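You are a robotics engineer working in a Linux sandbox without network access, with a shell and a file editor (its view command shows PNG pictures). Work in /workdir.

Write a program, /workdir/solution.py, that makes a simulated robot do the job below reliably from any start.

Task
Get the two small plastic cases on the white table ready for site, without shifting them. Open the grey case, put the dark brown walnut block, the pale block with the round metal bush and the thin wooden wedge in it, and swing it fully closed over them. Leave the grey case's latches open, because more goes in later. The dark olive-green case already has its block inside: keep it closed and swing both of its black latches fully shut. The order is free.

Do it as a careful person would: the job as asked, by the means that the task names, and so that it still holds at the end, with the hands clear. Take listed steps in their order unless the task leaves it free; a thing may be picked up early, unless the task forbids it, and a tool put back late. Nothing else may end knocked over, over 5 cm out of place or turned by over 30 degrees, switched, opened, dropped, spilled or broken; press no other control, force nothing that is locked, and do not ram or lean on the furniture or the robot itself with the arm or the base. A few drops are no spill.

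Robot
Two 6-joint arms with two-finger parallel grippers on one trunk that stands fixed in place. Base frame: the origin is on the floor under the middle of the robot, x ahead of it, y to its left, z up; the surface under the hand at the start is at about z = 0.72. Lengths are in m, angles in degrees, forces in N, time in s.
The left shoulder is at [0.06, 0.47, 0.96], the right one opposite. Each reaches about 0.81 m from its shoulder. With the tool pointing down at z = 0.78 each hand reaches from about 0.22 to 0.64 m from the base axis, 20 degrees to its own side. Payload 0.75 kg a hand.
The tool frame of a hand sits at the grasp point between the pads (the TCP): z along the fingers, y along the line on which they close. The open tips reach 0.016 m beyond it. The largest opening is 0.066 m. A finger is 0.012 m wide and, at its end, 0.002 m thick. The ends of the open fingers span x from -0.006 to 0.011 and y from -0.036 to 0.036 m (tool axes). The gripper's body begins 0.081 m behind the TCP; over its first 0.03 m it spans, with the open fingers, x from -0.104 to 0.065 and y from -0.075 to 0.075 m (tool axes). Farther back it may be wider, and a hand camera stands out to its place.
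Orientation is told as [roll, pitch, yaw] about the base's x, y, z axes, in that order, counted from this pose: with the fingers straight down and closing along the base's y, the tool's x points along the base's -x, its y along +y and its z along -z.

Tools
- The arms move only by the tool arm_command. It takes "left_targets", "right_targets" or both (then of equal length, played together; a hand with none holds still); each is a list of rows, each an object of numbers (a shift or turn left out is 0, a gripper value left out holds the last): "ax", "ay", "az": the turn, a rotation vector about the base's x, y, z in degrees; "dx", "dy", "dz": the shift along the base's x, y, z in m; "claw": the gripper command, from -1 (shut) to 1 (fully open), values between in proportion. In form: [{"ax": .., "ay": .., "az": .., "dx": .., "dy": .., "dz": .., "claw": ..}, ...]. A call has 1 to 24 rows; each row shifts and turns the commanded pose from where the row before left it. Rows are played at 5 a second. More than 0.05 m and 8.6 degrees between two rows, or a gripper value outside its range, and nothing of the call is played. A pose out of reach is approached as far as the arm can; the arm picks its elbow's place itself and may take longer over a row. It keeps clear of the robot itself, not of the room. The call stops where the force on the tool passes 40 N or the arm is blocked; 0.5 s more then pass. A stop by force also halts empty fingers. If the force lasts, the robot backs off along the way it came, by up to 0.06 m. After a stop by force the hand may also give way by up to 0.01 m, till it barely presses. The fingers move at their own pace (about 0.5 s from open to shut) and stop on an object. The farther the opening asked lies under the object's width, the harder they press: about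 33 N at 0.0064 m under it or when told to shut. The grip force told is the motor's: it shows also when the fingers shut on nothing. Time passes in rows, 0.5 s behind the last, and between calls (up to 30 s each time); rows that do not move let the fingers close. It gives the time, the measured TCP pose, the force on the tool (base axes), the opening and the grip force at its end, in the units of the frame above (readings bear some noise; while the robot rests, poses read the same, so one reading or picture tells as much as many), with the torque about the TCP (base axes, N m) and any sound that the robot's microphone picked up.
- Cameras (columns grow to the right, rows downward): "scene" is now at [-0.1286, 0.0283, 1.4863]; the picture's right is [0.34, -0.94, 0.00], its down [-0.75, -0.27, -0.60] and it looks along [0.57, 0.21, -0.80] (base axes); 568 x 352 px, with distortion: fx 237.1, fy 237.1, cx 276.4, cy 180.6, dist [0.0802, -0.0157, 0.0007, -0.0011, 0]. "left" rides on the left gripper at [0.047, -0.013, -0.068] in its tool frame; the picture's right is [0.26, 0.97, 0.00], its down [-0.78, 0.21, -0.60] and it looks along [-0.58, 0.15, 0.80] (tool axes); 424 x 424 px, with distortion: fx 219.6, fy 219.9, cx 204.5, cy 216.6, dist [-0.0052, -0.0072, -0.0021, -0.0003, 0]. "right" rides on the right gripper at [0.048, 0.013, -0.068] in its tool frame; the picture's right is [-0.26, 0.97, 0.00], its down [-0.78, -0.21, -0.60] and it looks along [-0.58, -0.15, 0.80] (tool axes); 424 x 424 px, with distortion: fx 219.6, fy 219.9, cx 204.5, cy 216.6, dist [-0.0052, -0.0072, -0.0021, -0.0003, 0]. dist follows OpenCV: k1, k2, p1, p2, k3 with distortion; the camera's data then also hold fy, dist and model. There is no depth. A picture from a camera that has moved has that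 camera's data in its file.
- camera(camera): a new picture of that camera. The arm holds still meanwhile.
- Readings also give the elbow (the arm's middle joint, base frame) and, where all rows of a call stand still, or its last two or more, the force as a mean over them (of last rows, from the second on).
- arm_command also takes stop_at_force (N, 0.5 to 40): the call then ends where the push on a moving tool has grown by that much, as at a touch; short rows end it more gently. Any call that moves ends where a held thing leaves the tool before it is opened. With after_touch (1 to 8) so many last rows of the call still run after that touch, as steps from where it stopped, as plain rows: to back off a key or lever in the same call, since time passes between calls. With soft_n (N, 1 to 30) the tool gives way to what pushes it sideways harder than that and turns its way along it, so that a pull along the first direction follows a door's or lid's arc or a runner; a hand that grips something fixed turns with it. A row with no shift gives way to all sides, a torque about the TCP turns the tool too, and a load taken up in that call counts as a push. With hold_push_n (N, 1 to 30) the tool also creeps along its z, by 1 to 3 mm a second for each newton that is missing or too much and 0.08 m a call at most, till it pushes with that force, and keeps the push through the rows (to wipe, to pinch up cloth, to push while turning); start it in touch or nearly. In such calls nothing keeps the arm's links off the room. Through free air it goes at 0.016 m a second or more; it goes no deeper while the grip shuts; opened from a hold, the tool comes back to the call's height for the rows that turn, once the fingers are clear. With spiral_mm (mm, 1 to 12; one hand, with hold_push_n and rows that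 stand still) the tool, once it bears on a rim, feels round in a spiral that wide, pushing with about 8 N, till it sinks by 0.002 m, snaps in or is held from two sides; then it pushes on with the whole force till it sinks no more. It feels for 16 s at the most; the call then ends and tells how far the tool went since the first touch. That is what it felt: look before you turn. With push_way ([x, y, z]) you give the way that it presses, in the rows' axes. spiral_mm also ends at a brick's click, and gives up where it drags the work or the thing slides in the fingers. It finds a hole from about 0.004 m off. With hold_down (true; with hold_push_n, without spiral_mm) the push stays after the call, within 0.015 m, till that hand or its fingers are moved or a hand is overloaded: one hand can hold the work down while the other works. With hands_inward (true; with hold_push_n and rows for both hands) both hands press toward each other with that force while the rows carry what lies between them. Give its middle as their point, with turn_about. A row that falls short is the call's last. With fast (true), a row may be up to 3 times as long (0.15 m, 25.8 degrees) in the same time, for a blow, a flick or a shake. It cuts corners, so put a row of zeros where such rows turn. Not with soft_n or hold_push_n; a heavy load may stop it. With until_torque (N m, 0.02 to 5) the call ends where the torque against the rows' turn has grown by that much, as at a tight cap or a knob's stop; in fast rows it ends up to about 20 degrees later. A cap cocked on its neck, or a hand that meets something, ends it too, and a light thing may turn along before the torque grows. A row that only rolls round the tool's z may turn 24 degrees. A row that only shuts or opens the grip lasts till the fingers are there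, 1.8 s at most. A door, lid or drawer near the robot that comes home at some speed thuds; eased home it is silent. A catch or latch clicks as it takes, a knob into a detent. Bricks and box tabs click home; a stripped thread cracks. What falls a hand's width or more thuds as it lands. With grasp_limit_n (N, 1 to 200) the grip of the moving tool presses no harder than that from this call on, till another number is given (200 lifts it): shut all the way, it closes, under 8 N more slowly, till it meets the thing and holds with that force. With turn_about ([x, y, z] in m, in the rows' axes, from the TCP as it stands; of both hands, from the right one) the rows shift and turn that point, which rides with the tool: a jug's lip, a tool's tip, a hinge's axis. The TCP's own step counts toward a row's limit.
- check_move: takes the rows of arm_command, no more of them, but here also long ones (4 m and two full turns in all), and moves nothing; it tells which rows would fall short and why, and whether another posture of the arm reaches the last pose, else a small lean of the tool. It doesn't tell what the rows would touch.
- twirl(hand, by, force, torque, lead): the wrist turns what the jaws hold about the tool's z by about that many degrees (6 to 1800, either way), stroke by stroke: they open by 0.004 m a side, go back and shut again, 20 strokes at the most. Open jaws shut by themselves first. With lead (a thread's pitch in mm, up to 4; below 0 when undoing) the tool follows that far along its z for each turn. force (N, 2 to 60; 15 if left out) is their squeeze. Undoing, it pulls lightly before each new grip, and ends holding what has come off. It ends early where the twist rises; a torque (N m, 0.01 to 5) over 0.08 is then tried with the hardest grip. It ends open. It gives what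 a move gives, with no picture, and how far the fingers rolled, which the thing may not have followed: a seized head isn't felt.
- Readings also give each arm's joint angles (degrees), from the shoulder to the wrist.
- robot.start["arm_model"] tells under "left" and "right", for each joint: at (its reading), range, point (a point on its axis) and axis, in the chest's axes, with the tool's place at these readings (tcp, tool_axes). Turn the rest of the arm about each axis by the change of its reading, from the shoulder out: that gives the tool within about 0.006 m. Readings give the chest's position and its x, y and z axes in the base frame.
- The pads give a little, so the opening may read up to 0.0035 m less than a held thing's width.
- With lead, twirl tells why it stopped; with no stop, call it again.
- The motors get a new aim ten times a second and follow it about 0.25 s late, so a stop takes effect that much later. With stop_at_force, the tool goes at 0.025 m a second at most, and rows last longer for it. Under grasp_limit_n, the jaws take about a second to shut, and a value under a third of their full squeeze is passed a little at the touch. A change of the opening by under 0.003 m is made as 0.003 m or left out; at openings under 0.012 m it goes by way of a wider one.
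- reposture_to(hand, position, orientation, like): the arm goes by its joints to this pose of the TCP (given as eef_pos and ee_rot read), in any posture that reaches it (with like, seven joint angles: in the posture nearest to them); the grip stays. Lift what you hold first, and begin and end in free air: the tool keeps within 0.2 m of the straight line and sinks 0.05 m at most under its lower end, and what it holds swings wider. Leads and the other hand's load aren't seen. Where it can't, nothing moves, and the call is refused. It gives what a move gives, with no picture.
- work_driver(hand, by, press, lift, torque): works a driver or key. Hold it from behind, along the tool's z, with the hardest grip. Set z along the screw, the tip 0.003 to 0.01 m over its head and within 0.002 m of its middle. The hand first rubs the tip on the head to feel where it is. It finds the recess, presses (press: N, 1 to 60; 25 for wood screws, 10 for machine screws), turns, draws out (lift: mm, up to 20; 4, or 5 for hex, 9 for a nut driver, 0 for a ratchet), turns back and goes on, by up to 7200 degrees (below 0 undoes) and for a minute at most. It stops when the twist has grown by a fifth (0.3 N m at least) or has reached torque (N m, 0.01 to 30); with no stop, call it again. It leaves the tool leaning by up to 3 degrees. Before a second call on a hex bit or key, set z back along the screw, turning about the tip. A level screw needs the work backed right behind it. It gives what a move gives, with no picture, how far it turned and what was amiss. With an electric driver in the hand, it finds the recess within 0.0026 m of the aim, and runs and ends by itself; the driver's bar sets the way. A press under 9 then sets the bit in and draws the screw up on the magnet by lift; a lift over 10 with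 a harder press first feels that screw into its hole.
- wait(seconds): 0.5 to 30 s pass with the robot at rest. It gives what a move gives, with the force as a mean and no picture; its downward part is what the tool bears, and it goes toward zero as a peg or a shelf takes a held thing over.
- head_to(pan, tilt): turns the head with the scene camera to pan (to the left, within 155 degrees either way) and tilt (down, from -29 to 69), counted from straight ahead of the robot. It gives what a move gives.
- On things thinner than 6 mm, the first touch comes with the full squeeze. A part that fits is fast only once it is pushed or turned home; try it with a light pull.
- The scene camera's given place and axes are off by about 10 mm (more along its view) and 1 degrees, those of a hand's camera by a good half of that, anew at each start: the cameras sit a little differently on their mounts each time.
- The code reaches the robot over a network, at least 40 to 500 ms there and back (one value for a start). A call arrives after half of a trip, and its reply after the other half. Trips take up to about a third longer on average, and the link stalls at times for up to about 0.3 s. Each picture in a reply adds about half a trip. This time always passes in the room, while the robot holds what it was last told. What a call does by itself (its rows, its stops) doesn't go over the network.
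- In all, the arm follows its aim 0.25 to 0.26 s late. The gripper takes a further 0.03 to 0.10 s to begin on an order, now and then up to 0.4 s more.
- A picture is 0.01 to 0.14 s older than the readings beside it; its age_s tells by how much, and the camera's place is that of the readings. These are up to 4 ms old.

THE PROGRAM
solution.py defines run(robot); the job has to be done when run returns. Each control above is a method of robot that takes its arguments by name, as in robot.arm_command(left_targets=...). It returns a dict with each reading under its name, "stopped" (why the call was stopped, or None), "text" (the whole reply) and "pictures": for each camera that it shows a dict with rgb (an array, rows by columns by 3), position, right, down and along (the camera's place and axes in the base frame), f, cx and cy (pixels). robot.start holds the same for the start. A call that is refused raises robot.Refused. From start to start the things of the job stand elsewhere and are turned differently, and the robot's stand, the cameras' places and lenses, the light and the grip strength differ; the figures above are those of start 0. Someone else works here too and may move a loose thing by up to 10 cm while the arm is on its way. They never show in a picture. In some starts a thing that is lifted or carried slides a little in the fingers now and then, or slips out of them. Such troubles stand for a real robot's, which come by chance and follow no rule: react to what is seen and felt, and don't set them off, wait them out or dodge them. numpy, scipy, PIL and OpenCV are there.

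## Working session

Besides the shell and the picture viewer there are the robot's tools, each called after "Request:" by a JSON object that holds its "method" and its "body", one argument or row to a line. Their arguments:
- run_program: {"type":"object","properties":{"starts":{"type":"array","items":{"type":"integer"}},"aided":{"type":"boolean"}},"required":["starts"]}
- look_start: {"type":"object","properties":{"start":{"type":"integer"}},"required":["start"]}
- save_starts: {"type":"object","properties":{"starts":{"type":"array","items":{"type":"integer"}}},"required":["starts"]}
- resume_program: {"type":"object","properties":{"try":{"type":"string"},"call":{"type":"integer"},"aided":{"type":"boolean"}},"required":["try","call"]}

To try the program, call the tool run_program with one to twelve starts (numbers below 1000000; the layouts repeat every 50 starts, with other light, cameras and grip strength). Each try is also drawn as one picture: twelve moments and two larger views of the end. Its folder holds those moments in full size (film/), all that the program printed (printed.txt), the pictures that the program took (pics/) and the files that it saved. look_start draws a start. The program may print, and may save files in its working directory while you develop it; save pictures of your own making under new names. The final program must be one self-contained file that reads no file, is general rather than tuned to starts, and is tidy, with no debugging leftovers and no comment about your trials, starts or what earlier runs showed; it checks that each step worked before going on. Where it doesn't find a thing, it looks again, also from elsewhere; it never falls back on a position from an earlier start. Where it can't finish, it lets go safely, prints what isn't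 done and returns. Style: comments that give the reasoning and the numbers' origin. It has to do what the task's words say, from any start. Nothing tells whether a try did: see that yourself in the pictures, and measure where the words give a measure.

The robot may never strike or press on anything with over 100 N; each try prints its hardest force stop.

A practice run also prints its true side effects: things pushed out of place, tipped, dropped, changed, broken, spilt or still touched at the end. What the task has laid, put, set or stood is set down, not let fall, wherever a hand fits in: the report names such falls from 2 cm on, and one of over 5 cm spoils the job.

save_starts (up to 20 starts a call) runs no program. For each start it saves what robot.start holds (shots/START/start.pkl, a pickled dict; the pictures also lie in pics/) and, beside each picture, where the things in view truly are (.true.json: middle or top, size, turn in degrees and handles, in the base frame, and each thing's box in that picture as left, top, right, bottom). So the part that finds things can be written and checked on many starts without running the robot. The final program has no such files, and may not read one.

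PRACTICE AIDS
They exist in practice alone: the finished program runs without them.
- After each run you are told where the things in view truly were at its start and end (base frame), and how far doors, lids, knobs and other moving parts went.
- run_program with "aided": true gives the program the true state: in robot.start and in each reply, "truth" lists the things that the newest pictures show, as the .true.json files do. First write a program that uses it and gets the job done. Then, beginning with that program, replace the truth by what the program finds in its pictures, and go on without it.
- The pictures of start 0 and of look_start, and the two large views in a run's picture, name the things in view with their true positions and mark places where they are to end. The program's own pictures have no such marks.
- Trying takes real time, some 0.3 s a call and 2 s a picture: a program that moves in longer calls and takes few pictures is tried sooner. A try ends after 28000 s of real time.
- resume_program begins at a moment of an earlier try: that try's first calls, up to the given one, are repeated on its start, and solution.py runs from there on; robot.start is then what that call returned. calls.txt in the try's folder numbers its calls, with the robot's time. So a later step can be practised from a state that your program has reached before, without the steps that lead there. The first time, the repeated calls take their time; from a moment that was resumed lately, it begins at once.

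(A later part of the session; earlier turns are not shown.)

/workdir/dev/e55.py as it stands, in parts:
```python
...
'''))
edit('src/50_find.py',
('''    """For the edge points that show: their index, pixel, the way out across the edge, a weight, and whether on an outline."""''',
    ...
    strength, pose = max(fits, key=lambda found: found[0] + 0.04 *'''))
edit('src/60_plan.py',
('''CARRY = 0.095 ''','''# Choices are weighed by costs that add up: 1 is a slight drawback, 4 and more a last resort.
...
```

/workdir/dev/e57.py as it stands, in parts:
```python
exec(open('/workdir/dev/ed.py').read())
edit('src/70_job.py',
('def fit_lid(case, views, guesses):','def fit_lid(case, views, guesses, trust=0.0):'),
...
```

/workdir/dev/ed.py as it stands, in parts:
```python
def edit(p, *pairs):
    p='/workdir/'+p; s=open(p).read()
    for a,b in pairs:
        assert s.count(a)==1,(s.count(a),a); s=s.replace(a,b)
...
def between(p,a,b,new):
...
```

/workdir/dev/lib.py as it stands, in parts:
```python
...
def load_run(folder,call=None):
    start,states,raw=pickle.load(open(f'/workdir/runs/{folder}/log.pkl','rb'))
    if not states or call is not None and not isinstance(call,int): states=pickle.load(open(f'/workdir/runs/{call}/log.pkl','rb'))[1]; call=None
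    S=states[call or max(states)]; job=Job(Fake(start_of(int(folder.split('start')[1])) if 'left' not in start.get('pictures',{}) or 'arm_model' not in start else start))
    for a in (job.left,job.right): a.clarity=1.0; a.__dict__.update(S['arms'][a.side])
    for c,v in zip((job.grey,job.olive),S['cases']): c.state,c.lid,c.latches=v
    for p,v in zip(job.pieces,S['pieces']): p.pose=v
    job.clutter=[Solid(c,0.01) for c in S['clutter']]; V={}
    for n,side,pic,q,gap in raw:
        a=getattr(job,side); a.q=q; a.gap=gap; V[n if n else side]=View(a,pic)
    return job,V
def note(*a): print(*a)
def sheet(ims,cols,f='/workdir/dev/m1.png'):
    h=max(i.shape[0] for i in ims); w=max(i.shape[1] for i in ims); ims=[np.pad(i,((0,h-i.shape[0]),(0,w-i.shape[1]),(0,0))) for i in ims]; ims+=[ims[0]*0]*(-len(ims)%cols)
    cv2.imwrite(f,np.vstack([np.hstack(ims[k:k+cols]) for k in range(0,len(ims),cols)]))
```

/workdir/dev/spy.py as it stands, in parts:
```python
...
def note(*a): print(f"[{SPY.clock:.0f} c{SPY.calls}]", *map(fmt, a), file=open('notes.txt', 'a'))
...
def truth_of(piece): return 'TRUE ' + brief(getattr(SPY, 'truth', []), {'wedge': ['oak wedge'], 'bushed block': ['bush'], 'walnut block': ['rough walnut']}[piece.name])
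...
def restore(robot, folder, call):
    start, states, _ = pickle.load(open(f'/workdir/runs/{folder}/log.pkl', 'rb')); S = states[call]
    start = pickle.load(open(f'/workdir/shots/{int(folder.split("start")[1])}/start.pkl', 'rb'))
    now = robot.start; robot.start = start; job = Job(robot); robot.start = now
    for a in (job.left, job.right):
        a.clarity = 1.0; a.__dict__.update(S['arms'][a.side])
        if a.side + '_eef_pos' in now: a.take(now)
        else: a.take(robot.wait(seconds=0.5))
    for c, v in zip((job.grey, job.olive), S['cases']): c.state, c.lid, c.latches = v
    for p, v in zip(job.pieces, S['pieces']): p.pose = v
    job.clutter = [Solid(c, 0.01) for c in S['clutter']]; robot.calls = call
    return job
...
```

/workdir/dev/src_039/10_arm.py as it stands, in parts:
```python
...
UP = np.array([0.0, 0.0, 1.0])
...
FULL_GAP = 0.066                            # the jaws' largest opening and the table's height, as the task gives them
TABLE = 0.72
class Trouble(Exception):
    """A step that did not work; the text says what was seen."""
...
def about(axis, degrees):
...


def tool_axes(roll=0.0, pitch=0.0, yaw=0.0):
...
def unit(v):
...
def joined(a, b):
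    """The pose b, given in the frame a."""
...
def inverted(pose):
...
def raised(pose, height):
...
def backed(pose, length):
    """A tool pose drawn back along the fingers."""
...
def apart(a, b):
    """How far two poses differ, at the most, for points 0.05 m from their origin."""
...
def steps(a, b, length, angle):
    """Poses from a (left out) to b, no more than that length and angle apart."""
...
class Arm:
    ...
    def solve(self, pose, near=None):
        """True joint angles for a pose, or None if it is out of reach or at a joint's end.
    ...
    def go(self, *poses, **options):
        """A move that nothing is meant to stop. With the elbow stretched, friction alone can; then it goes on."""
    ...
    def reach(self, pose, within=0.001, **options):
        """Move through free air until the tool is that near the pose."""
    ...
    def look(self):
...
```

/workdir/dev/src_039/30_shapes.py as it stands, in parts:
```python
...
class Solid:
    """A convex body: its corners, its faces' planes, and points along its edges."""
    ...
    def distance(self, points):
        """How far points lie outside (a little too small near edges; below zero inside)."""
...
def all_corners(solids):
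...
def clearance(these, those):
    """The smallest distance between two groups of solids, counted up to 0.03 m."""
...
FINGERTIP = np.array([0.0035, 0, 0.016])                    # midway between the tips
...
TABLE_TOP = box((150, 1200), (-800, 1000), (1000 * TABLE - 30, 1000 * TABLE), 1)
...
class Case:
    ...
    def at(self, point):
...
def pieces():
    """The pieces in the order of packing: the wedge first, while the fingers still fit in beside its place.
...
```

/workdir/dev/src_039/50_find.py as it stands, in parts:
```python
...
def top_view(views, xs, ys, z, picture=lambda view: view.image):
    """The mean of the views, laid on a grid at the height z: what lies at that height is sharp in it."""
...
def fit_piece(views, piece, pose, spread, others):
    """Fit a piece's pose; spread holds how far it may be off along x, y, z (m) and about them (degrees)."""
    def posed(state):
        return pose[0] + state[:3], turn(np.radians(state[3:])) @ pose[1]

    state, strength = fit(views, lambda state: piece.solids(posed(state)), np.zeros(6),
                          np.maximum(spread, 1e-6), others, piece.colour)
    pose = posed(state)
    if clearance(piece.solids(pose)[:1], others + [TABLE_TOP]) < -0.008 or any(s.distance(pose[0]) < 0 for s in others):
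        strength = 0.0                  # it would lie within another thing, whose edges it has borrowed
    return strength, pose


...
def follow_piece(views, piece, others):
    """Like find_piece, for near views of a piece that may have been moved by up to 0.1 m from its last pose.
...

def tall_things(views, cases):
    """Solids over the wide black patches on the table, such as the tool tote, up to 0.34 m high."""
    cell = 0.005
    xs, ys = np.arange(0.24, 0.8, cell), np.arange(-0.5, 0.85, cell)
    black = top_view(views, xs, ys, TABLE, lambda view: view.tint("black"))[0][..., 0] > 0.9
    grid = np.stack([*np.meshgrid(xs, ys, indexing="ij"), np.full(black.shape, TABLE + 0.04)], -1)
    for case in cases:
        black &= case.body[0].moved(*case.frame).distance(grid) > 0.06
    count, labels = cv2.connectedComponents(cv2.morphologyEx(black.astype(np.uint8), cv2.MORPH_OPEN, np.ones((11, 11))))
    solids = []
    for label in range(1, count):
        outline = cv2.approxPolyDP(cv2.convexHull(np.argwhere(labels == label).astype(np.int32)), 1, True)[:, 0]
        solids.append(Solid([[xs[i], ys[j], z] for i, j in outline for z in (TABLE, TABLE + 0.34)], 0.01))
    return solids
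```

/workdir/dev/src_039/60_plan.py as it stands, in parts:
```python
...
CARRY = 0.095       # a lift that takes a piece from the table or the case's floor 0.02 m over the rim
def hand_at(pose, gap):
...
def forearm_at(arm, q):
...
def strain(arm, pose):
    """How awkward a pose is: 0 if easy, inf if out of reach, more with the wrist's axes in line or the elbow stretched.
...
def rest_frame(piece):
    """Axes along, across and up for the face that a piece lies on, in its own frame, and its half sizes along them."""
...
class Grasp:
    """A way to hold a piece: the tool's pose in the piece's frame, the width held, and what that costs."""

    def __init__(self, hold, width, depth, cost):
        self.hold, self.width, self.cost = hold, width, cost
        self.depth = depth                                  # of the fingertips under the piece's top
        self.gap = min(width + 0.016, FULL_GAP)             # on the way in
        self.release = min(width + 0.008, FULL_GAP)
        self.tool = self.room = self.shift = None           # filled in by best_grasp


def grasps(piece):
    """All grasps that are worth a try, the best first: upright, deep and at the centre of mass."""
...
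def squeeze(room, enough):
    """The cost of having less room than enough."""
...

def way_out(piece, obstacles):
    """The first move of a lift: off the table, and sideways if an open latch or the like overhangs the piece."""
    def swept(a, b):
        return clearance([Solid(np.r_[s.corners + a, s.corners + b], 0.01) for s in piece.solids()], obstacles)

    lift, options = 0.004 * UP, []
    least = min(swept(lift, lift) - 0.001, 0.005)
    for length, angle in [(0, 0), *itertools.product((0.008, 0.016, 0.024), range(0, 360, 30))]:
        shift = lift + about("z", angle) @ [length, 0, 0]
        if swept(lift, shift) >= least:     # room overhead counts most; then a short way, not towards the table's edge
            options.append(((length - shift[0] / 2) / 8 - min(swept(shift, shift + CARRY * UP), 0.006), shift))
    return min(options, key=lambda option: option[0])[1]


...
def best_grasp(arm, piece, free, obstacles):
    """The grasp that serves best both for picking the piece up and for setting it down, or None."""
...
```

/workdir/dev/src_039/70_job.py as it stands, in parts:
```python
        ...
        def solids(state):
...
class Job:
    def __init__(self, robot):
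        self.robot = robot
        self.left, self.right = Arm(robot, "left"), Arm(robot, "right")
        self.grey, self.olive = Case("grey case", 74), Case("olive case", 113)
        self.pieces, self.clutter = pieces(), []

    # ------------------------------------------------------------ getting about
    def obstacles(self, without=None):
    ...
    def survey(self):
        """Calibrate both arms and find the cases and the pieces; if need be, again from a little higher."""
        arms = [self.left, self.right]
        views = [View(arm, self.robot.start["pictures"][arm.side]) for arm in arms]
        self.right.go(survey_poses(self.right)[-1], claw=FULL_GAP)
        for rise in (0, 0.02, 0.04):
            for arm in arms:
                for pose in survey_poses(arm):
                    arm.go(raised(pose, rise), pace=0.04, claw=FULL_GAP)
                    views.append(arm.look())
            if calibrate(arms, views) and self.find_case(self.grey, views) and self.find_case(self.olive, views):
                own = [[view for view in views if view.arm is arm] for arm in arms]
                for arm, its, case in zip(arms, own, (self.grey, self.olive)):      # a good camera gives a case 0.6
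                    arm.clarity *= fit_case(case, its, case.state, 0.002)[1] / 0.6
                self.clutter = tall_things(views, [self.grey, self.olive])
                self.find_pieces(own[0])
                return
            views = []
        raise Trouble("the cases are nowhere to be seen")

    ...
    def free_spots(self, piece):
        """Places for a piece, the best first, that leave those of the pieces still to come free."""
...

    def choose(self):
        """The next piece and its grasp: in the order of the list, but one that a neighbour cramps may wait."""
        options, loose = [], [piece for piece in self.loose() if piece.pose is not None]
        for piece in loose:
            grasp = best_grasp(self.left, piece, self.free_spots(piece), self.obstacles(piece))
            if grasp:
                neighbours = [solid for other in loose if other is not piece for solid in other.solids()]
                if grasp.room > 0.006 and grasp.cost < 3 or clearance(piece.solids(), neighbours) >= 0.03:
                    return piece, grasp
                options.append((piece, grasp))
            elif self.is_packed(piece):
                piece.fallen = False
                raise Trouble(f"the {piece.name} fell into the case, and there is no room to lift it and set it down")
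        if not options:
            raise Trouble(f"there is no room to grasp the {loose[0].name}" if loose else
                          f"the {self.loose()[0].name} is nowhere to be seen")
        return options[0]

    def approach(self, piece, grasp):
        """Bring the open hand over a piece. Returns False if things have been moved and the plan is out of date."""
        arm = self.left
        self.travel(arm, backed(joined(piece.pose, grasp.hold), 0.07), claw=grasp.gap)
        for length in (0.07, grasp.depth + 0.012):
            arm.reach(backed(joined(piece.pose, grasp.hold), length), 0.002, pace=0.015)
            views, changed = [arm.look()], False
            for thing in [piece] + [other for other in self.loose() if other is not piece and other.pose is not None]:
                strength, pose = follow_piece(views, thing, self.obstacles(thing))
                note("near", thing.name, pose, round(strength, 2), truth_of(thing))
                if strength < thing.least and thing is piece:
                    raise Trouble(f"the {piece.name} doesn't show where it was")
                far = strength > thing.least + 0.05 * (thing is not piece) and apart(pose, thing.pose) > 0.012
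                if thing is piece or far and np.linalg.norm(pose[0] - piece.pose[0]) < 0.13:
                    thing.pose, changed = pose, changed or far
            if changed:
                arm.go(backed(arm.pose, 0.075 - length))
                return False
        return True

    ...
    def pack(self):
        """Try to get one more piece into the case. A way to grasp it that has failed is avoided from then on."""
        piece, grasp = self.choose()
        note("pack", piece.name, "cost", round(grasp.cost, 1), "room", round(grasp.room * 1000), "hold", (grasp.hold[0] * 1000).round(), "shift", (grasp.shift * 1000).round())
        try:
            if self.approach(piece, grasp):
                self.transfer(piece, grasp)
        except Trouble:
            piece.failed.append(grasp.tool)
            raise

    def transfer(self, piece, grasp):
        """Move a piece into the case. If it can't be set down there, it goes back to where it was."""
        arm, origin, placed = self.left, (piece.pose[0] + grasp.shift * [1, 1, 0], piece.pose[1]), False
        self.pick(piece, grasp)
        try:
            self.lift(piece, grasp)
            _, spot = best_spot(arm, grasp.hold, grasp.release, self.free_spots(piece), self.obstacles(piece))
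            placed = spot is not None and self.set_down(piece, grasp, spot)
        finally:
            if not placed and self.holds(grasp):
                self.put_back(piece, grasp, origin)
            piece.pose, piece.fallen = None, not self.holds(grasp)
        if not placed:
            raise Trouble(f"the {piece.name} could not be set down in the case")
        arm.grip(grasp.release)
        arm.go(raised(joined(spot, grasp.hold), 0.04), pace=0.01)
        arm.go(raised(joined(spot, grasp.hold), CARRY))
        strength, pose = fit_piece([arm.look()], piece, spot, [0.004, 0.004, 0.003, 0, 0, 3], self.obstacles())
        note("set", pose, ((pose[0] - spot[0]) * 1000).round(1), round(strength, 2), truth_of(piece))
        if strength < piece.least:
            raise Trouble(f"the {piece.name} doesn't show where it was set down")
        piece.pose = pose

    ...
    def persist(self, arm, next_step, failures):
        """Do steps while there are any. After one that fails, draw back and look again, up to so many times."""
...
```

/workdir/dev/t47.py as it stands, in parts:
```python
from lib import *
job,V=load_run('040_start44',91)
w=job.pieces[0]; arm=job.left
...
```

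```bash
cd /workdir && cat dev/drop.py; echo ------; cat dev/x2.py; echo ------; cat dev/build.py dev/ed.py dev/digest.py; cat dev/t45.py | head -20
```

```text
def install_drops(job, seed, count, where=None):
    """Dev only: let pieces go at random points of the carry."""
    rng, S = np.random.default_rng(seed), dict(left=count, phase=None, n=0)
    pick, move = Job.pick, Arm.move
    def picked(self, piece, grasp):
        pick(self, piece, grasp); S['n'] = 0; S['piece'] = piece
        S['phase'] = (rng.uniform(*where) if where else rng.uniform(0.8, 2)) if S['left'] and (not piece.fallen or rng.random() < 0.3) else None
    def moved_(self, *poses, **kw):
        ph = S['phase']
        if ph is not None:
            d = poses[-1][0] - self.pose[0]
            if ph < 1 and d[2] > 0.05: poses = [(self.pose[0] + d * (0.5 + 0.5 * ph), poses[-1][1])]
            elif ph >= 1 and np.hypot(*d[:2]) > 0.04: poses = poses[:max(1, int(round(len(poses) * (ph - 1))))]
            else: return move(self, *poses, **kw)
            S['phase'] = None; S['left'] -= 1
            move(self, *poses, **kw); self.grip(min(self.gap + 0.012, FULL_GAP)); self.grip(0)
            SPY.camera(camera='scene'); note('DROP', S['piece'].name, round(ph, 2), self.pose[0].round(3), truth_of(S['piece']))
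            return 'the held thing left the tool'
        return move(self, *poses, **kw)
    Job.pick, Arm.move = picked, moved_
def main(robot):
    job = Job(robot); job.survey(); seed = int(robot.start['left_eef_pos'][0] * 1e4)
    install_drops(job, seed, 3)
    job.persist(job.left, lambda: job.grey_step() if job.loose() else None, 7); print(job.undone())
------
def main(robot):
    job = restore(robot, '036_start23', 50); go = Arm.go
    def logged(self, *poses, **kw):
        go(self, *poses, **kw)
        T = SPY.camera(camera='scene')['truth']; T = T['things'] if isinstance(T, dict) else T
        note((job.olive.local(self.pose[0] + self.pose[1] @ (FINGERTIP - [0, np.sign(self.pose[1][2, 1]) * self.gap / 2, 0])) * 1000 - LATCH_PIVOTS[0] * 1000).round(1), ((self.pose[0] - poses[-1][0]) * 1000).round(1), [(t['name'][-8:], t.get('centre'), t.get('now'), t.get('tilt')) for t in T if 'hinge jig' in t['name'] or 'left latch' in t['name'] and t['centre'][1] < 0.1])
    Arm.go = logged
    job.shut_latch(0)
------
import glob,sys
parts=[open(f).read() for f in sorted(glob.glob('/workdir/src/*.py'))]
parts+=[open(f).read() for f in sys.argv[1:]]
open('/workdir/solution.py','w').write(''.join(parts))
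def edit(p, *pairs):
    p='/workdir/'+p; s=open(p).read()
    for a,b in pairs:
        assert s.count(a)==1,(s.count(a),a); s=s.replace(a,b)
    open(p,'w').write(s)
def between(p,a,b,new):
    p='/workdir/'+p; s=open(p).read(); assert s.count(a)==1,(s.count(a),a); i=s.index(a); j=s.index(b,i+1) if b else len(s); open(p,'w').write(s[:i]+new+s[j:])
"""Short digest of a run's notes: python3 dev/digest.py 023"""
import sys,glob,re,numpy as np
for d in sorted(glob.glob(f'/workdir/runs/{sys.argv[1]}_start*'),key=lambda d:int(d.split('start')[1])):
    L=open(d+'/notes.txt').read().split('\n'); print('==',d.split('/')[-1]); out=[]; cur=None; feel=[]; low={}
    for l in L:
        m=re.match(r'\[(\d+) (c\d+)\] +(.*)',l)
        if not m:
            if l: print('  ',l[:160])
            continue
        t,c,r=m.groups(); f=lambda x:[float(v) for v in re.findall(r'-?\d+\.?\d*',x)]
        if r.startswith('calib'): out.append('cal %.2f'%f(r)[0])
        elif r.startswith(('grey case','olive case')): out.append('%.2f'%f(r)[-1])
        elif r.startswith('refit'): v=f(r); out.append('rf %.0f/%.2f'%(np.linalg.norm(v[:3]),v[-1]))
        elif r.startswith('latch'): out.append('L%d'%f(r)[1])
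        elif r.startswith('lid'): v=f(r); out.append('lid %.1f/%.2f'%(v[0],v[-1]))
        elif r.startswith('pack'): cur=r.split()[1]; v=f(r); out.append('\n   %s %s c%.0f r%.0f s%.0f'%(c,cur,v[0],v[1],np.hypot(*v[-3:-1])))
        elif r.startswith(('near','in hand','set','walnut','bushed','wedge')):
            if r.startswith('near') and r.split()[1]!=cur: continue
            a,b=r.split('TRUE'); p=re.findall(r'\[([^\]]*)\] yaw',a); q=re.findall(r'\[([^\]]*)\]',b)
            e='%.0f'%np.linalg.norm(np.array(f(p[0]))-f(q[0])) if p and q else '?'
            if r.startswith('in hand'): v=f(a); out.append('h%.2f e%s'%(v[4],e)+(' SLID%s'%v[:4] if max(np.abs(v[:4]))>4 else ''))
            else: out.append('%s%.2f e%s'%(r[0],f(a)[-1],e))
        elif r.startswith('DROP'): out.append('\n   '+re.sub(r' +',' ',r)[:120])
        elif r.startswith('feel'):
            v=f(r)
            if max(np.abs(v[:3]))>4.2: out.append('feel%s'%v[:3])
        elif r.startswith('pinch'): out.append(r)
        elif r.startswith('pull'): v=f(r); out.append('%.0f:%.0f'%(v[0]*1000,v[3]))
        elif r.startswith(('mark','gap','HEARD click')): pass
        else: out.append('\n   !! %s %s'%(c,r[:150]))
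    print('  ',' '.join(out))
import pickle,glob,numpy as np
np.set_printoptions(suppress=True,linewidth=200)
for d in sorted(glob.glob('/workdir/runs/036_start*')):
    M=pickle.load(open(d+'/moves.pkl','rb')); m=[m for m in M if m['kw'].get('pace')==0.003]
    pull=[m for m in M if m['kw'].get('free')==False][-4:]
    print(d[-7:],'slide z',np.array([x['err'][2] for x in m]).round(4)*1000,'Fz',np.array([x['F'][2] for x in m]),'x',np.array([x['err'][0] for x in m]).round(4)*1000,'| pull x',np.array([x['err'][0] for x in pull]).round(4)*1000,'z',np.array([x['err'][2] for x in pull]).round(4)*1000)
```

```bash
cd /workdir && cat > dev/t48.py <<'E'
from lib import *
job,V=load_run('040_start44',91)
views=[v for k,v in V.items() if isinstance(k,int) and k<36]
xs,ys=np.arange(0.15,0.85,0.001),np.arange(-0.35,0.7,0.001)
top,w=top_view(views,xs,ys,TABLE)
im=(np.clip(top,0,1)**2*255).astype(np.uint8)[...,::-1].copy()
for x in np.arange(0.2,0.8,0.05): cv2.putText(im,f'{x:.2f} ({x-job.grey.state[0]:.3f})',(2,int((x-0.15)*1000)),0,0.4,(0,0,255)); im[int((x-0.15)*1000),100:130]=(0,0,255)
cv2.imwrite('/workdir/dev/m1.png',im); print(job.grey.state)
E
cd dev && python3 t48.py
```

```text
[0.72941495 0.20764832 0.79002947 0.33331403]
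```

View /workdir/dev/m1.png

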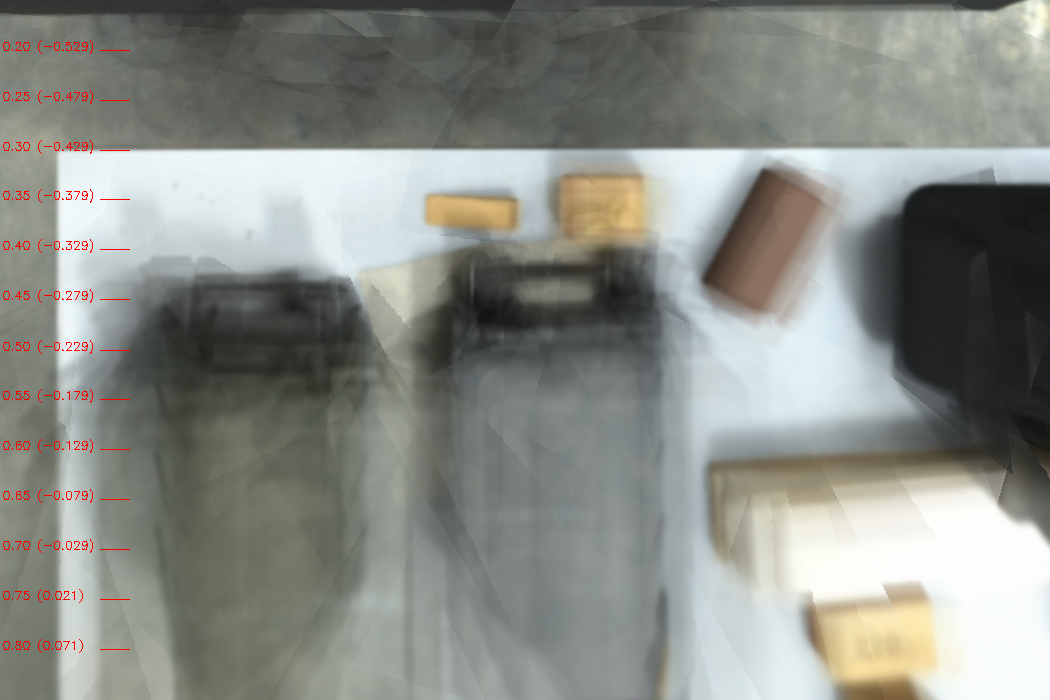

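```bash
cd /workdir && cat > dev/e58.py <<'E'
exec(open('/workdir/dev/ed.py').read())
edit('src/50_find.py',
("""    if clearance(piece.solids(pose)[:1], others + [TABLE_TOP]) < -0.008 or any(s.distance(pose[0]) < 0 for s in others):
        strength = 0.0                  # it would lie within another thing, whose edges it has borrowed
""","""    solids = piece.solids(pose)
    if (clearance(solids[:1], others) < -0.008 or any(solid.distance(pose[0]) < 0 for solid in others)
            or all_corners(solids)[:, 2].min() < TABLE - 0.008):
        strength = 0.0                  # it would lie within another thing, whose edges it has borrowed, or the table
"""),
('''def tall_things(views, cases):''','''def table_edge(views, case):
    """The x at which the table begins before a case: the sharpest step from the floor's grey to its white."""
    xs = np.arange(0.19, case.at([-0.35, 0, 0])[0], 0.002)
    light = np.median(top_view(views, xs, case.state[1] + np.arange(-0.3, 0.1, 0.005), TABLE)[0].mean(2), 1)
    return xs[2 + np.argmax(light[4:] - light[:-4])]


def tall_things(views, cases):'''))
edit('src/60_plan.py',
('''    """A way to hold a piece: the tool's pose in the piece's frame, the width held, and what that costs."""
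''','''    """A way to hold a piece: the tool's pose in the piece's frame, the width held, and what that costs.

    With no width, the fingers are shut and their tips bear on the piece's top.
    """
'''),
("""        self.gap = min(width + 0.016, FULL_GAP)             # on the way in
""","""        self.gap = width and min(width + 0.016, FULL_GAP)   # on the way in
"""),
("# filled in by best_grasp","# filled in by best_grasp or best_drag"),
('''def way_out(piece, obstacles):
    """The first move of a lift: off the table, and sideways if an open latch or the like overhangs the piece."""
    def swept(a, b):
        return clearance([Solid(np.r_[s.corners + a, s.corners + b], 0.01) for s in piece.solids()], obstacles)

    lift, options = 0.004 * UP, []
    least = min(swept(lift, lift) - 0.001, 0.005)
''','''def swept(piece, a, b, obstacles):
    """A piece's clearance on the way from one shift to another."""
    return clearance([Solid(np.r_[s.corners + a, s.corners + b], 0.01) for s in piece.solids()], obstacles)


def way_out(piece, obstacles):
    """The first move of a lift: off the table, and sideways if an open latch or the like overhangs the piece."""
    lift, options = 0.004 * UP, []
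    least = min(swept(piece, lift, lift, obstacles) - 0.001, 0.005)
'''),
('''        if swept(lift, shift) >= least:     # room overhead counts most; then a short way, not towards the table's edge
            options.append(((length - shift[0] / 2) / 8 - min(swept(shift, shift + CARRY * UP), 0.006), shift))
''','''        if swept(piece, lift, shift, obstacles) >= least:
            overhead = min(swept(piece, shift, shift + CARRY * UP, obstacles), 0.006)
            options.append(((length - shift[0] / 2) / 8 - overhead, shift))     # short, and not towards the table's edge
'''))
open('/workdir/src/60_plan.py','a').write('''

def drag_shifts(piece, obstacles, edge):
    """Level shifts after which there is more room for an upright grasp of a piece, as (cost, shift), the best first."""
    holds, found = grasps(piece)[:2], []

    def cramp(shift):
        pose = piece.pose[0] + shift, piece.pose[1]
        room = max(clearance(hand_at(joined(pose, grasp.hold), grasp.gap), obstacles) for grasp in holds)
        return max(0.012 - room, 0) / 0.002

    now, least = cramp(0), min(clearance(piece.solids(), obstacles) - 0.002, 0.004)
    for angle in range(0, 360, 15):
        for length in (0.012, 0.02, 0.03, 0.045, 0.06, 0.08, 0.1, 0.13, 0.16, 0.2):
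            shift = about("z", angle) @ [length, 0, 0]
            brink = edge + 0.025 - piece.pose[0][0] - shift[0]      # its middle stays well on the table
            if swept(piece, 0, shift, obstacles) < least or brink > 0 > shift[0]:
                break
            left = cramp(shift)
            if left < now - 2:                                      # 4 mm more room is worth the trouble
                found.append((left + length / 0.04, shift))
    return sorted(found, key=lambda option: option[0])


def presses(piece):
    """Ways to set the shut fingertips on a piece's top, the best first: upright and over its centre of mass."""
    along, planes = piece.pose[1] @ rest_frame(piece)[0][:, 0], piece.solids()[0].planes
    planes, every, leans = planes[planes[:, 2] > 0.1], [], (0, -15, 15, -30, 30)
    for offset, roll, pitch, yaw in itertools.product((0, -0.026, 0.026), leans, leans, range(0, 360, 45)):
        tip, axes = piece.pose[0] + (piece.middle + offset * (piece.name != "wedge")) * along, tool_axes(roll, pitch, yaw)
        tip[2] = np.min(-(planes[:, :2] @ tip[:2] + planes[:, 3]) / planes[:, 2])
        every.append(Grasp(joined(inverted(piece.pose), (tip - axes @ FINGERTIP, axes)), 0, 0,
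                           (offset / 0.02) ** 2 + (roll ** 2 + pitch ** 2) / 25 ** 2 + min(yaw, 360 - yaw) / 180))
    return sorted(every, key=lambda press: press.cost)


def best_drag(arm, piece, obstacles, edge):
    """The best way to draw a cramped piece to where the fingers fit in beside it, or None."""
    best, bush, ways = (np.inf, None), piece.solids()[1:], presses(piece)
    for first, shift in drag_shifts(piece, obstacles, edge)[:6]:
        for press in ways:
            if first + press.cost >= best[0]:
                break
            tool = joined(piece.pose, press.hold)
            cost = first + press.cost + 3 * sum(apart(tool, failed) < 0.015 for failed in piece.failed)
            if cost + squeeze(clearance(hand_at(tool, 0), obstacles + bush), 0.008) >= best[0]:
                continue
            poses = [tool] + steps(tool, (tool[0] + shift, tool[1]), 0.03, 1)
            poses += [backed(pose, length) for pose in (poses[0], poses[-1]) for length in (0.035, 0.07)]
            cost += 2 * max(strain(arm, pose) for pose in poses)
            if cost < best[0]:
                room = min(clearance(hand_at(pose, 0) + forearm_at(arm, arm.solve(pose)), obstacles) for pose in poses)
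                if cost + squeeze(room, 0.008) < best[0]:
                    press.tool, press.room, press.shift = tool, room, shift
                    best = cost + squeeze(room, 0.008), press
    return best[1]
''')
edit('src/70_job.py',
("        self.pieces, self.clutter = pieces(), []\n","        self.pieces, self.clutter, self.edge = pieces(), [], 0.0\n"),
("                self.clutter = tall_things(views, [self.grey, self.olive])\n","                self.clutter, self.edge = tall_things(views, [self.grey, self.olive]), table_edge(views, self.grey)\n"),
("                self.transfer(piece, grasp)\n","                (self.transfer if grasp.width else self.drag)(piece, grasp)\n"),
('''    def transfer(self, piece, grasp):''','''    def drag(self, piece, press):
        """Bear on a piece with the shut fingertips and draw it along; the soft joints make 4 mm a push of about 8 N."""
        arm, tool, before = self.left, joined(piece.pose, press.hold), piece.pose[0]
        arm.reach(raised(tool, 0.006), 0.001, pace=0.006)
        place, axes = raised(tool, -0.004)
        arm.go((place, axes), (place + press.shift, axes), pace=0.004, free=False)
        note("   dragged", ((arm.pose[0] - place - press.shift) * 1000).round(1), arm.force)
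        arm.go(backed((tool[0] + press.shift, axes), 0.07), pace=0.01)
        piece.pose = before + press.shift, piece.pose[1]
        strength, pose = follow_piece([arm.look()], piece, self.obstacles(piece))
        note("   drag", pose, round(strength, 2), "wanted", ((before + press.shift) * 1000).round(), truth_of(piece))
        if strength < piece.least or (pose[0] - before) @ unit(press.shift) < 0.005:
            raise Trouble(f"the {piece.name} has not followed the fingertips")
        piece.pose = pose

    def transfer(self, piece, grasp):'''))
between('src/70_job.py','    def choose(self):','    def approach(','''    def choose(self):
        """The next piece and how to take hold of it.

        They go in the order of the list, except that one which cramps an earlier one may go before
        it. If the fingers still don't fit in well beside a piece, it is drawn clear first.
        """
        loose = [piece for piece in self.loose() if piece.pose is not None]
        if not loose:
            raise Trouble(f"the {self.loose()[0].name} is nowhere to be seen")
        plan = functools.lru_cache(None)(
            lambda piece: best_grasp(self.left, piece, self.free_spots(piece), self.obstacles(piece)))
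        for piece in loose:
            neighbours = [other for other in loose
                          if other is not piece and clearance(piece.solids(), other.solids()) < 0.03]
            for first in [piece] + neighbours:
                grasp = plan(first)
                if grasp and grasp.room > 0.005 and (grasp.cost < 3 or not neighbours):
                    return first, grasp
            grasp = best_drag(self.left, piece, self.obstacles(piece), self.edge) or plan(piece)
            if grasp:
                return piece, grasp
        for piece in filter(self.is_packed, loose):
            piece.fallen = False
            raise Trouble(f"the {piece.name} fell into the case, and there is no room to lift it and set it down")
        raise Trouble(f"there is no room to grasp the {loose[0].name}")

''')
E
python3 dev/e58.py && sed -i "s/job.clutter = \[Solid(c, 0.01) for c in S\['clutter'\]\]; robot.calls = call/job.clutter = [Solid(c, 0.01) for c in S['clutter']]; robot.calls = call; job.edge = job.grey.state[0] - 0.429/" dev/spy.py && sed -i "s/job.clutter=\[Solid(c,0.01) for c in S\['clutter'\]\]; V={}/job.clutter=[Solid(c,0.01) for c in S['clutter']]; V={}; job.edge=job.grey.state[0]-0.429/" dev/lib.py && cat > dev/t49.py <<'E'
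from lib import *
for run,call in (('040_start44',91),('040_start41',88),('040_start40',91),('038_start35',92),('038_start38',91)):
    if not os.path.exists(f'/workdir/shots/{run.split("start")[1]}'): pass
    job,V=load_run(run,call)
    views=[v for k,v in V.items() if not isinstance(k,int) or k<36]
    print(run,'edge',(table_edge(views,job.grey)-job.grey.state[0]).round(4))
    t=time.time(); p,g=job.choose(); print('  ',p.name,g.width,round(g.cost,2),round(g.room*1000,1),(g.shift*1000).round(),round(time.time()-t,1),'s', (g.tool[1][:,2]).round(2))
    for p in job.pieces:
        t=time.time(); g=best_drag(job.left,p,job.obstacles(p),job.edge); print('     drag',p.name,g and (round(g.cost,2),round(g.room*1000,1),(g.shift*1000).round()),round(time.time()-t,1))
E
cd dev && python3 t49.py
```

```text
040_start44 edge -0.4294
   wedge 0 0.36 12.0 [-32.  32.   0.] 0.6 s [ 0.26  0.   -0.97]
     drag wedge (0.36, np.float64(12.0), array([-32.,  32.,   0.])) 0.3
     drag bushed block (1.69, np.float64(20.6), array([-23., -39.,   0.])) 0.7
     drag walnut block None 0.4
040_start41 edge -0.4312
   wedge 0 0.0 14.2 [-16. -58.   0.] 1.3 s [-0. -0. -1.]
     drag wedge (0.0, np.float64(14.2), array([-16., -58.,   0.])) 0.3
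     drag bushed block (2.05, np.float64(19.8), array([-26., -15.,   0.])) 0.5
     drag walnut block None 0.5
040_start40 edge -0.4303
   wedge 0.03 0.11 19.8 [0. 0. 4.] 1.9 s [-0.    0.17 -0.98]
     drag wedge None 0.4
     drag bushed block (1.69, np.float64(7.9), array([ 8., 29.,  0.])) 1.1
     drag walnut block None 0.5
038_start35 edge -0.4344
   wedge 0.03 0.11 9.7 [0. 0. 4.] 0.4 s [ 0.01 -0.17 -0.98]
     drag wedge None 0.4
     drag bushed block (1.69, np.float64(24.1), array([-23., -39.,   0.])) 0.8
     drag walnut block (0.0, 30.0, array([8., 8., 0.])) 0.5
038_start38 edge -0.433
   wedge 0.03 0.09 8.2 [0. 0. 4.] 0.3 s [-0.  0. -1.]
     drag wedge None 0.4
     drag bushed block (2.05, np.float64(12.7), array([-20.,   0.,   0.])) 0.8
     drag walnut block None 0.4
```

```bash
cd /workdir && python3 - <<'E'
exec(open('/workdir/dev/ed.py').read())
edit('src/60_plan.py',
("""            brink = edge + 0.025 - piece.pose[0][0] - shift[0]      # its middle stays well on the table
            if swept(piece, 0, shift, obstacles) < least or brink > 0 > shift[0]:
""","""            margin = piece.pose[0][0] + shift[0] - edge             # of its middle, from the table's edge
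            if swept(piece, 0, shift, obstacles) < least or margin < 0.025 and shift[0] < 0:
"""),
("found.append((left + length / 0.04, shift))","found.append((left + length / 0.04 + max(0.05 - margin, 0) / 0.01, shift))"))
E
(cd dev && python3 t49.py | head -10)
cat > dev/x3.py <<'E'
def main(robot):
    job = restore(robot, '040_start44', 91)
    job.persist(job.left, lambda: job.pack if job.pieces[0] in job.loose() else None, 4)
E
python3 dev/build.py dev/spy.py dev/x3.py
```

```text
040_start44 edge -0.4294
   wedge 0 0.36 12.0 [ -0. -60.   0.] 0.6 s [ 0.26  0.   -0.97]
     drag wedge (0.36, np.float64(12.0), array([ -0., -60.,   0.])) 0.3
     drag bushed block (1.69, np.float64(20.6), array([ -8., -29.,   0.])) 0.7
     drag walnut block None 0.4
040_start41 edge -0.4312
   wedge 0 0.36 13.0 [ 16. -58.   0.] 1.3 s [ 0.26  0.   -0.97]
     drag wedge (0.36, np.float64(13.0), array([ 16., -58.,   0.])) 0.3
     drag bushed block (2.05, np.float64(19.8), array([-26., -15.,   0.])) 0.5
     drag walnut block None 0.4
```

Request:
{"method": "resume_program", "body": {
  "try": "040_start44",
  "call": 91,
  "aided": true
}}

```text
start 44: the program ran to its end; ended at 494 s after 150 calls; force stops 0; side effects: jig case lid was changed; wedge was dropped, not set down; oak wedge was let fall 10 cm into its place; picture: runs/042_start44/film.png
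truly, at the start (base frame, m): rough walnut block middle [0.39, 0.405, 0.74], turned 151.0 degrees; bushed block middle [0.355, 0.25, 0.741], turned 90.0 degrees; left latch middle [0.424, -0.02, 0.804], turned to 70.0 degrees (shut 0.0, open 70.0); right latch middle [0.424, -0.161, 0.804], turned to 70.0 degrees (shut 0.0, open 70.0); oak wedge middle [0.362, 0.119, 0.729], turned -92.0 degrees; brass bush middle [0.354, 0.25, 0.765], slid to 0.0 (shut 0.0, open 0.016); right latch middle [0.415, 0.133, 0.765], turned to 70.0 degrees (shut 0.0, open 70.0); left latch middle [0.414, 0.274, 0.765], turned to 70.0 degrees (shut 0.0, open 70.0); hinge jig case lid middle [0.598, -0.09, 0.854], turned to -0.0 degrees (shut 0.0, open 105.0); pull jig case lid middle [0.587, 0.205, 0.815], turned to -0.0 degrees (shut 0.0, open 105.0); shop rag middle [0.518, 0.151, 0.721], its own corners [[0.664, 0.04, 0.721], [0.622, 0.295, 0.721], [0.382, 0.26, 0.721], [0.423, 0.004, 0.721]], 100% lying open; nut driver middle [0.385, 0.579, 0.853], turned 90.0 degrees
truly, at the end (base frame, m): rough walnut block middle [0.633, 0.225, 0.746], turned -180.0 degrees; pull jig case inside top [0.591, 0.204, 0.726], turned -89.0 degrees; bushed block middle [0.518, 0.226, 0.747], turned -179.0 degrees; left latch middle [0.451, -0.02, 0.825], turned to 0.1 degrees (shut 0.0, open 70.0); right latch middle [0.451, -0.161, 0.824], turned to 0.0 degrees (shut 0.0, open 70.0); nut driver middle [0.385, 0.579, 0.853], turned 90.0 degrees; left latch middle [0.414, 0.271, 0.766], turned to 70.0 degrees (shut 0.0, open 70.0); brass bush middle [0.518, 0.226, 0.771], slid to 0.0 (shut 0.0, open 0.016); right latch middle [0.417, 0.13, 0.766], turned to 70.0 degrees (shut 0.0, open 70.0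); hinge jig case lid middle [0.598, -0.091, 0.854], turned to -0.0 degrees (shut 0.0, open 105.0); pull jig case middle [0.57, 0.203, 0.757], turned -89.0 degrees; shop rag middle [0.518, 0.151, 0.721], its own corners [[0.664, 0.04, 0.721], [0.622, 0.295, 0.721], [0.382, 0.26, 0.721], [0.423, 0.004, 0.721]], 100% lying open; tool tote middle [0.449, 0.711, 0.888], turned 90.0 degrees
truly, parts that move: left latch turns from 0 (shut) to 70 (open) degrees: 70 at the start, 0.1 to 70 on the way, 0.1 at the end; right latch turns from 0 (shut) to 70 (open) degrees: 70 at the start, 0 to 70 on the way, 0 at the end; brass bush slides from 0 (shut) to 16 (open) mm: 0 at the start, 0 to 0 on the way, 0 at the end; right latch turns from 0 (shut) to 70 (open) degrees: 70 at the start, 70 to 70 on the way, 70 at the end; left latch turns from 0 (shut) to 70 (open) degrees: 70 at the start, 70 to 70 on the way, 70 at the end; hinge jig case lid turns from 0 (shut) to 105 (open) degrees: -0 at the start, -0 to -0 on the way, -0 at the end; pull jig case lid turns from 0 (shut) to 105 (open) degrees: -0 at the start, -0 to 81.6 on the way, 81.4 at the end; right latch turns from 0 (shut) to 70 (open) degrees: 70 at the start, 70 to 70 on the way, 70 at the end
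A step failed: the left arm was stopped: stopped in row 17 (left hand): the held thing left the tool; the commanded pose is now the measured one.
A step failed: the wedge is nowhere to be seen.
A step failed: the wedge fell into the case, and there is no room to lift it and set it down.
cpu 39
```

```bash
cd /workdir && cut -c1-220 runs/$(ls runs | tail -1)/notes.txt; ls runs | tail -1
```

```text
[0 c91] mark 
[0 c91] pack wedge cost 0.4 room 12 hold [-15.  -1.  20.] shift [ -0. -60.   0.]
[178 c94] near wedge [361.1 121.4 726.6] yaw -92.6 tilt 0.0 0.59 TRUE oak wedge [362 119 729] -92.0 0
[178 c94] near bushed block [354.4 255.  737.4] yaw 90.1 tilt 0.0 0.35 TRUE bushelock [355 250 741] 90.0 1 | brassbush 0.0
[178 c94] near walnut block None 0.0 TRUE roughlock [390 405 740] 151.0 0
[183 c97] near wedge [361.8 121.2 726.1] yaw -92.3 tilt 0.0 0.55 TRUE oak wedge [362 119 729] -92.0 0
[183 c97] near bushed block [355.9 257.  737.5] yaw 89.5 tilt 0.0 0.25 TRUE bushelock [355 250 741] 90.0 1 | brassbush 0.0
[183 c97] near walnut block None 0.0 TRUE roughlock [390 405 740] 151.0 0
[195 c103]    dragged [-0.3  2.3 -1.2] [-8.1 13.8  6. ]
[198 c105]    drag [359.7 115.2 726.8] yaw -93.1 tilt 0.0 0.58 wanted [362.  61. 726.] TRUE oak wedge [361 113 729] -93.0 0
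[198 c105] mark pull c [569 205 758] -90.0 1 | hingec [579 -90 776] -90.0 0 | hinge l -0.0 | pull  l 80.5
[198 c105] pack wedge cost 0.4 room 13 hold [-15.  -1.  20.] shift [ -0. -60.   0.]
[202 c108] near wedge [360.1 115.2 725.7] yaw -93.1 tilt 0.0 0.6 TRUE oak wedge [361 113 729] -93.0 0
[202 c108] near bushed block [354.3 255.  737.2] yaw 90.1 tilt 0.0 0.38 TRUE bushelock [355 250 741] 90.0 1 | brassbush 0.0
[202 c108] near walnut block None 0.0 TRUE roughlock [390 405 740] 151.0 0
[207 c111] near wedge [360.4 114.8 725.9] yaw -92.8 tilt 0.0 0.55 TRUE oak wedge [361 113 729] -93.0 0
[207 c111] near bushed block [354.6 255.9 738.3] yaw 89.5 tilt 0.0 0.28 TRUE bushelock [355 250 741] 90.0 1 | brassbush 0.0
[207 c111] near walnut block None 0.0 TRUE roughlock [390 405 740] 151.0 0
[216 c114]    dragged [ 2.2  1.1 -1. ] [-7.3 13.7  4.7]
[218 c116]    drag [359.8 106.6 727. ] yaw -93.2 tilt 0.0 0.59 wanted [360.  55. 726.] TRUE oak wedge [361 104 729] -93.0 0
[218 c116] mark pull c [569 205 758] -90.0 1 | hingec [579 -90 776] -90.0 0 | hinge l -0.0 | pull  l 80.5
[218 c116] pack wedge cost 1.3 room 6 hold [ 5.  0. 10.] shift [0. 0. 4.]
[226 c119] near wedge [359.9 107.9 727. ] yaw -92.8 tilt 0.0 0.5 TRUE oak wedge [361 104 729] -93.0 0
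[226 c119] near bushed block [353.7 256.9 737.8] yaw 90.8 tilt 0.0 0.33 TRUE bushelock [355 250 741] 90.0 1 | brassbush 0.0
[226 c119] near walnut block [392.  406.4 738.9] yaw 152.3 tilt 0.0 0.55 TRUE roughlock [390 405 740] 151.0 0
[230 c121] near wedge [359.7 108.  727.4] yaw -92.9 tilt 0.0 0.5 TRUE oak wedge [361 104 729] -93.0 0
[230 c121] near bushed block [354.1 256.6 738.4] yaw 89.6 tilt 0.0 0.35 TRUE bushelock [355 250 741] 90.0 1 | brassbush 0.0
[230 c121] near walnut block [388.7 408.5 738.6] yaw 149.6 tilt 0.0 0.4 TRUE roughlock [390 405 740] 151.0 0
[239 c127]    feel [0.4 0.4 1.5] [ 1.3 -2.5  4.6]
[240 c128]    feel [-0.1  0.5 -0.2] [-0.3 -1.1  5.5]
[242 c129] gap 0.0291
[245 c131] in hand [0.7 2.8 1.2 2. ] 0.46 0.46 gap 0.0291 [359.8 104.4 823.2] yaw -93.0 tilt 2.4 TRUE oak wedge [361 100 826] -94.0 1
[250 c132] STOPPED stopped in row 17 (left hand): the held thing left the tool; the commanded pose is now the measured one
[250 c132] EXTRA {'stopped in row 17 (left hand)': 'the held thing left the tool; the commanded pose is now the measured one'} []
[250 c132] TROUBLE the left arm was stopped: stopped in row 17 (left hand): the held thing left the tool; the commanded pose is now the measured one
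[252 c133] mark pull c [569 205 758] -90.0 1 | hinge l -0.0 | hingec [579 -90 776] -90.0 0 | pull  l 80.5
[288 c151] lid [82.4  0.   2.1  3.4] 0.72
[288 c151] grey case [0.7315 0.2098 0.7919 0.5997] 0.51
[288 c151] walnut block [388.5 407.6 738.2] yaw 151.5 tilt 0.0 0.76 TRUE roughlock [390 405 740] 151.0 0
[288 c151] bushed block [354.3 252.7 738.7] yaw 90.0 tilt 0.0 0.44 TRUE bushelock [355 250 741] 90.0 1 | brassbush 0.0
[288 c151] wedge [694.6 488.6 776.1] yaw 86.1 tilt 30.2 0.3 TRUE oak wedge [473 190 742] 85.0 90
[288 c151] mark hinge l -0.0 | pull c [569 205 758] -90.0 0
[288 c151] pack bushed block cost 1.4 room 5 hold [-28.   0.   6.] shift [-7.  4.  4.]
[305 c155] near bushed block [352.5 253.1 737.9] yaw 90.1 tilt 0.0 0.39 TRUE bushelock [355 250 741] 90.0 1 | brassbush 0.0
[305 c155] near walnut block None 0.0 TRUE roughlock [390 405 740] 151.0 0
[307 c157] near bushed block [352.6 252.9 738.9] yaw 89.9 tilt 0.0 0.36 TRUE bushelock [355 250 741] 90.0 1 | brassbush 0.0
[307 c157] near walnut block None 0.0 TRUE roughlock [390 405 740] 151.0 0
[312 c159]    feel [-1.   0.1 -0.9] [0.5 0.6 4.9]
[313 c160]    feel [ 0.  -0.6  0.8] [-8.4  4.9  7. ]
[315 c161] gap 0.0595
[319 c164] in hand [-1.1  0.1  1.3 -3.9] 0.33 0.33 gap 0.0595 [345.2 252.1 831.1] yaw 89.8 tilt 3.7 TRUE bushelock [349 252 836] 89.0 1 | brassbush 0.0
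[325 c166] in hand [-0.2  0.1 -0.3 -0.6] 0.37 0.37 gap 0.0595 [511.7 230.4 829.1] yaw -179.5 tilt 2.3 TRUE bushelock [510 229 835] 180.0 2 | brassbush 0.0
[328 c168]    feel [-1.2  0.1  0.1] [ 2.7 -2.   3.6]
[330 c169]    feel [-1.4  0.2  0.4] [ 1.4 -1.   3.3]
[332 c170]    feel [ 0.5 -0.1  3.8] [-16.3   8.1   4.7]
[334 c171]    feel [ 3.2 -1.2  3.5] [ 5.2 -0.3  6.2]
[339 c175] set [516.8 228.4 744.9] yaw -178.8 tilt 0.0 [ 4.5 -0.1  1. ] 0.53 TRUE bushelock [518 226 747] -179.0 0 | brassbush 0.0
[339 c175] mark pull c [570 203 757] -89.0 0 | pull  l 81.6 | hinge l -0.0 | hingec [579 -90 776] -90.0 0
[339 c175] pack walnut block cost 0.5 room 23 hold [9. 0. 4.] shift [0. 0. 4.]
[353 c179] near walnut block [387.5 410.4 737.9] yaw 151.7 tilt 0.0 0.68 TRUE roughlock [390 405 740] 151.0 0
[355 c181] near walnut block [387.1 410.5 737.8] yaw 151.9 tilt 0.0 0.68 TRUE roughlock [390 405 740] 151.0 0
[359 c183]    feel [ 0.  -0.4 -0.4] [-8.6  2.   6.6]
[361 c184]    feel [0.3 0.9 0.3] [-8.2  2.7  7.1]
[363 c185] gap 0.0597
[365 c187] in hand [ 2.  -0.4  0.6  0.3] 0.61 0.61 gap 0.0597 [387.8 412.6 831.9] yaw 152.2 tilt 0.2 TRUE roughlock [391 407 833] 152.0 0
[386 c192] in hand [ 1.3 -0.2  2.9 -2.5] 0.53 0.53 gap 0.0597 [631.9 234.3 818.5] yaw -179.5 tilt 4.3 TRUE roughlock [634 230 821] -179.0 4
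[390 c194]    feel [-2.3  1.  -0.8] [ 2.6 -0.3  3.6]
[392 c195]    feel [1.6 0.2 2.5] [-18.4   8.1   2.8]
[393 c196]    feel [-0.5  1.6 -0.8] [-17.1   9.4   4.4]
[395 c197]    feel [-0.6 -1.3  1.1] [-14.4   7.8   5.4]
[400 c201] set [629.5 229.1 743.4] yaw -179.6 tilt 0.0 [-2.8 -0.7 -0.6] 0.56 TRUE roughlock [633 225 746] -180.0 0
[400 c201] mark pull c [570 203 757] -89.0 0 | pull  l 81.4 | hinge l -0.0
[400 c201] TROUBLE the wedge is nowhere to be seen
[402 c202] mark pull c [570 203 757] -89.0 0 | pull  l 81.4 | hinge l -0.0
[444 c221] lid [81.8 -0.   0.5  0.7] 0.75
[444 c221] grey case [0.732  0.21   0.7915 1.2037] 0.52
[444 c221] wedge [522.9 198.6 749.1] yaw -7.6 tilt 83.5 0.58 TRUE oak wedge [470 191 742] 91.0 90
[444 c221] mark hinge l -0.0 | pull c [570 203 757] -89.0 0
[444 c221] TROUBLE the wedge fell into the case, and there is no room to lift it and set it down
[455 c222] mark hinge l -0.0 | pull c [570 203 757] -89.0 0
[489 c240] lid [83.4 -0.   0.2  0.6] 0.71
[489 c240] grey case [0.7325 0.2101 0.7914 1.1744] 0.49
042_start44
```

```bash
cd /workdir && cat > dev/x4.py <<'E'
def main(robot):
    job = restore(robot, '040_start44', 91); arm = job.left; piece = job.pieces[0]
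    def T():
        SPY.camera(camera='left'); return truth_of(piece)
    _, press = job.choose(); job.approach(piece, press)
    for depth, shift in ((0.008, [0, -0.03, 0]), (0.004, [0, 0.02, 0]), (0.012, [0, -0.03, 0]), (0.006, [-0.015, 0, 0])):
        tool = joined(piece.pose, press.hold)
        arm.reach(raised(tool, 0.006), 0.001, pace=0.006)
        for d in np.arange(0, depth + 1e-6, 0.002):
            arm.go(raised(tool, -d), pace=0.003, free=False); note('down', round(d * 1000), ((arm.pose[0] - tool[0]) * 1000).round(1), arm.force)
        p, R = raised(tool, -depth)
        for k in (1, 2, 3):
            arm.go((p + np.array(shift) * (k - 1) / 3, R), (p + np.array(shift) * k / 3, R), pace=0.004, free=False); note('drag', ((arm.pose[0] - tool[0]) * 1000).round(1), arm.force, T())
        arm.go(backed((tool[0] + shift, R), 0.07), pace=0.01)
        s, piece.pose = follow_piece([arm.look()], piece, job.obstacles(piece)); note('now', piece.pose, truth_of(piece))
E
python3 dev/build.py dev/spy.py dev/x4.py
```

```text
(no output)
```

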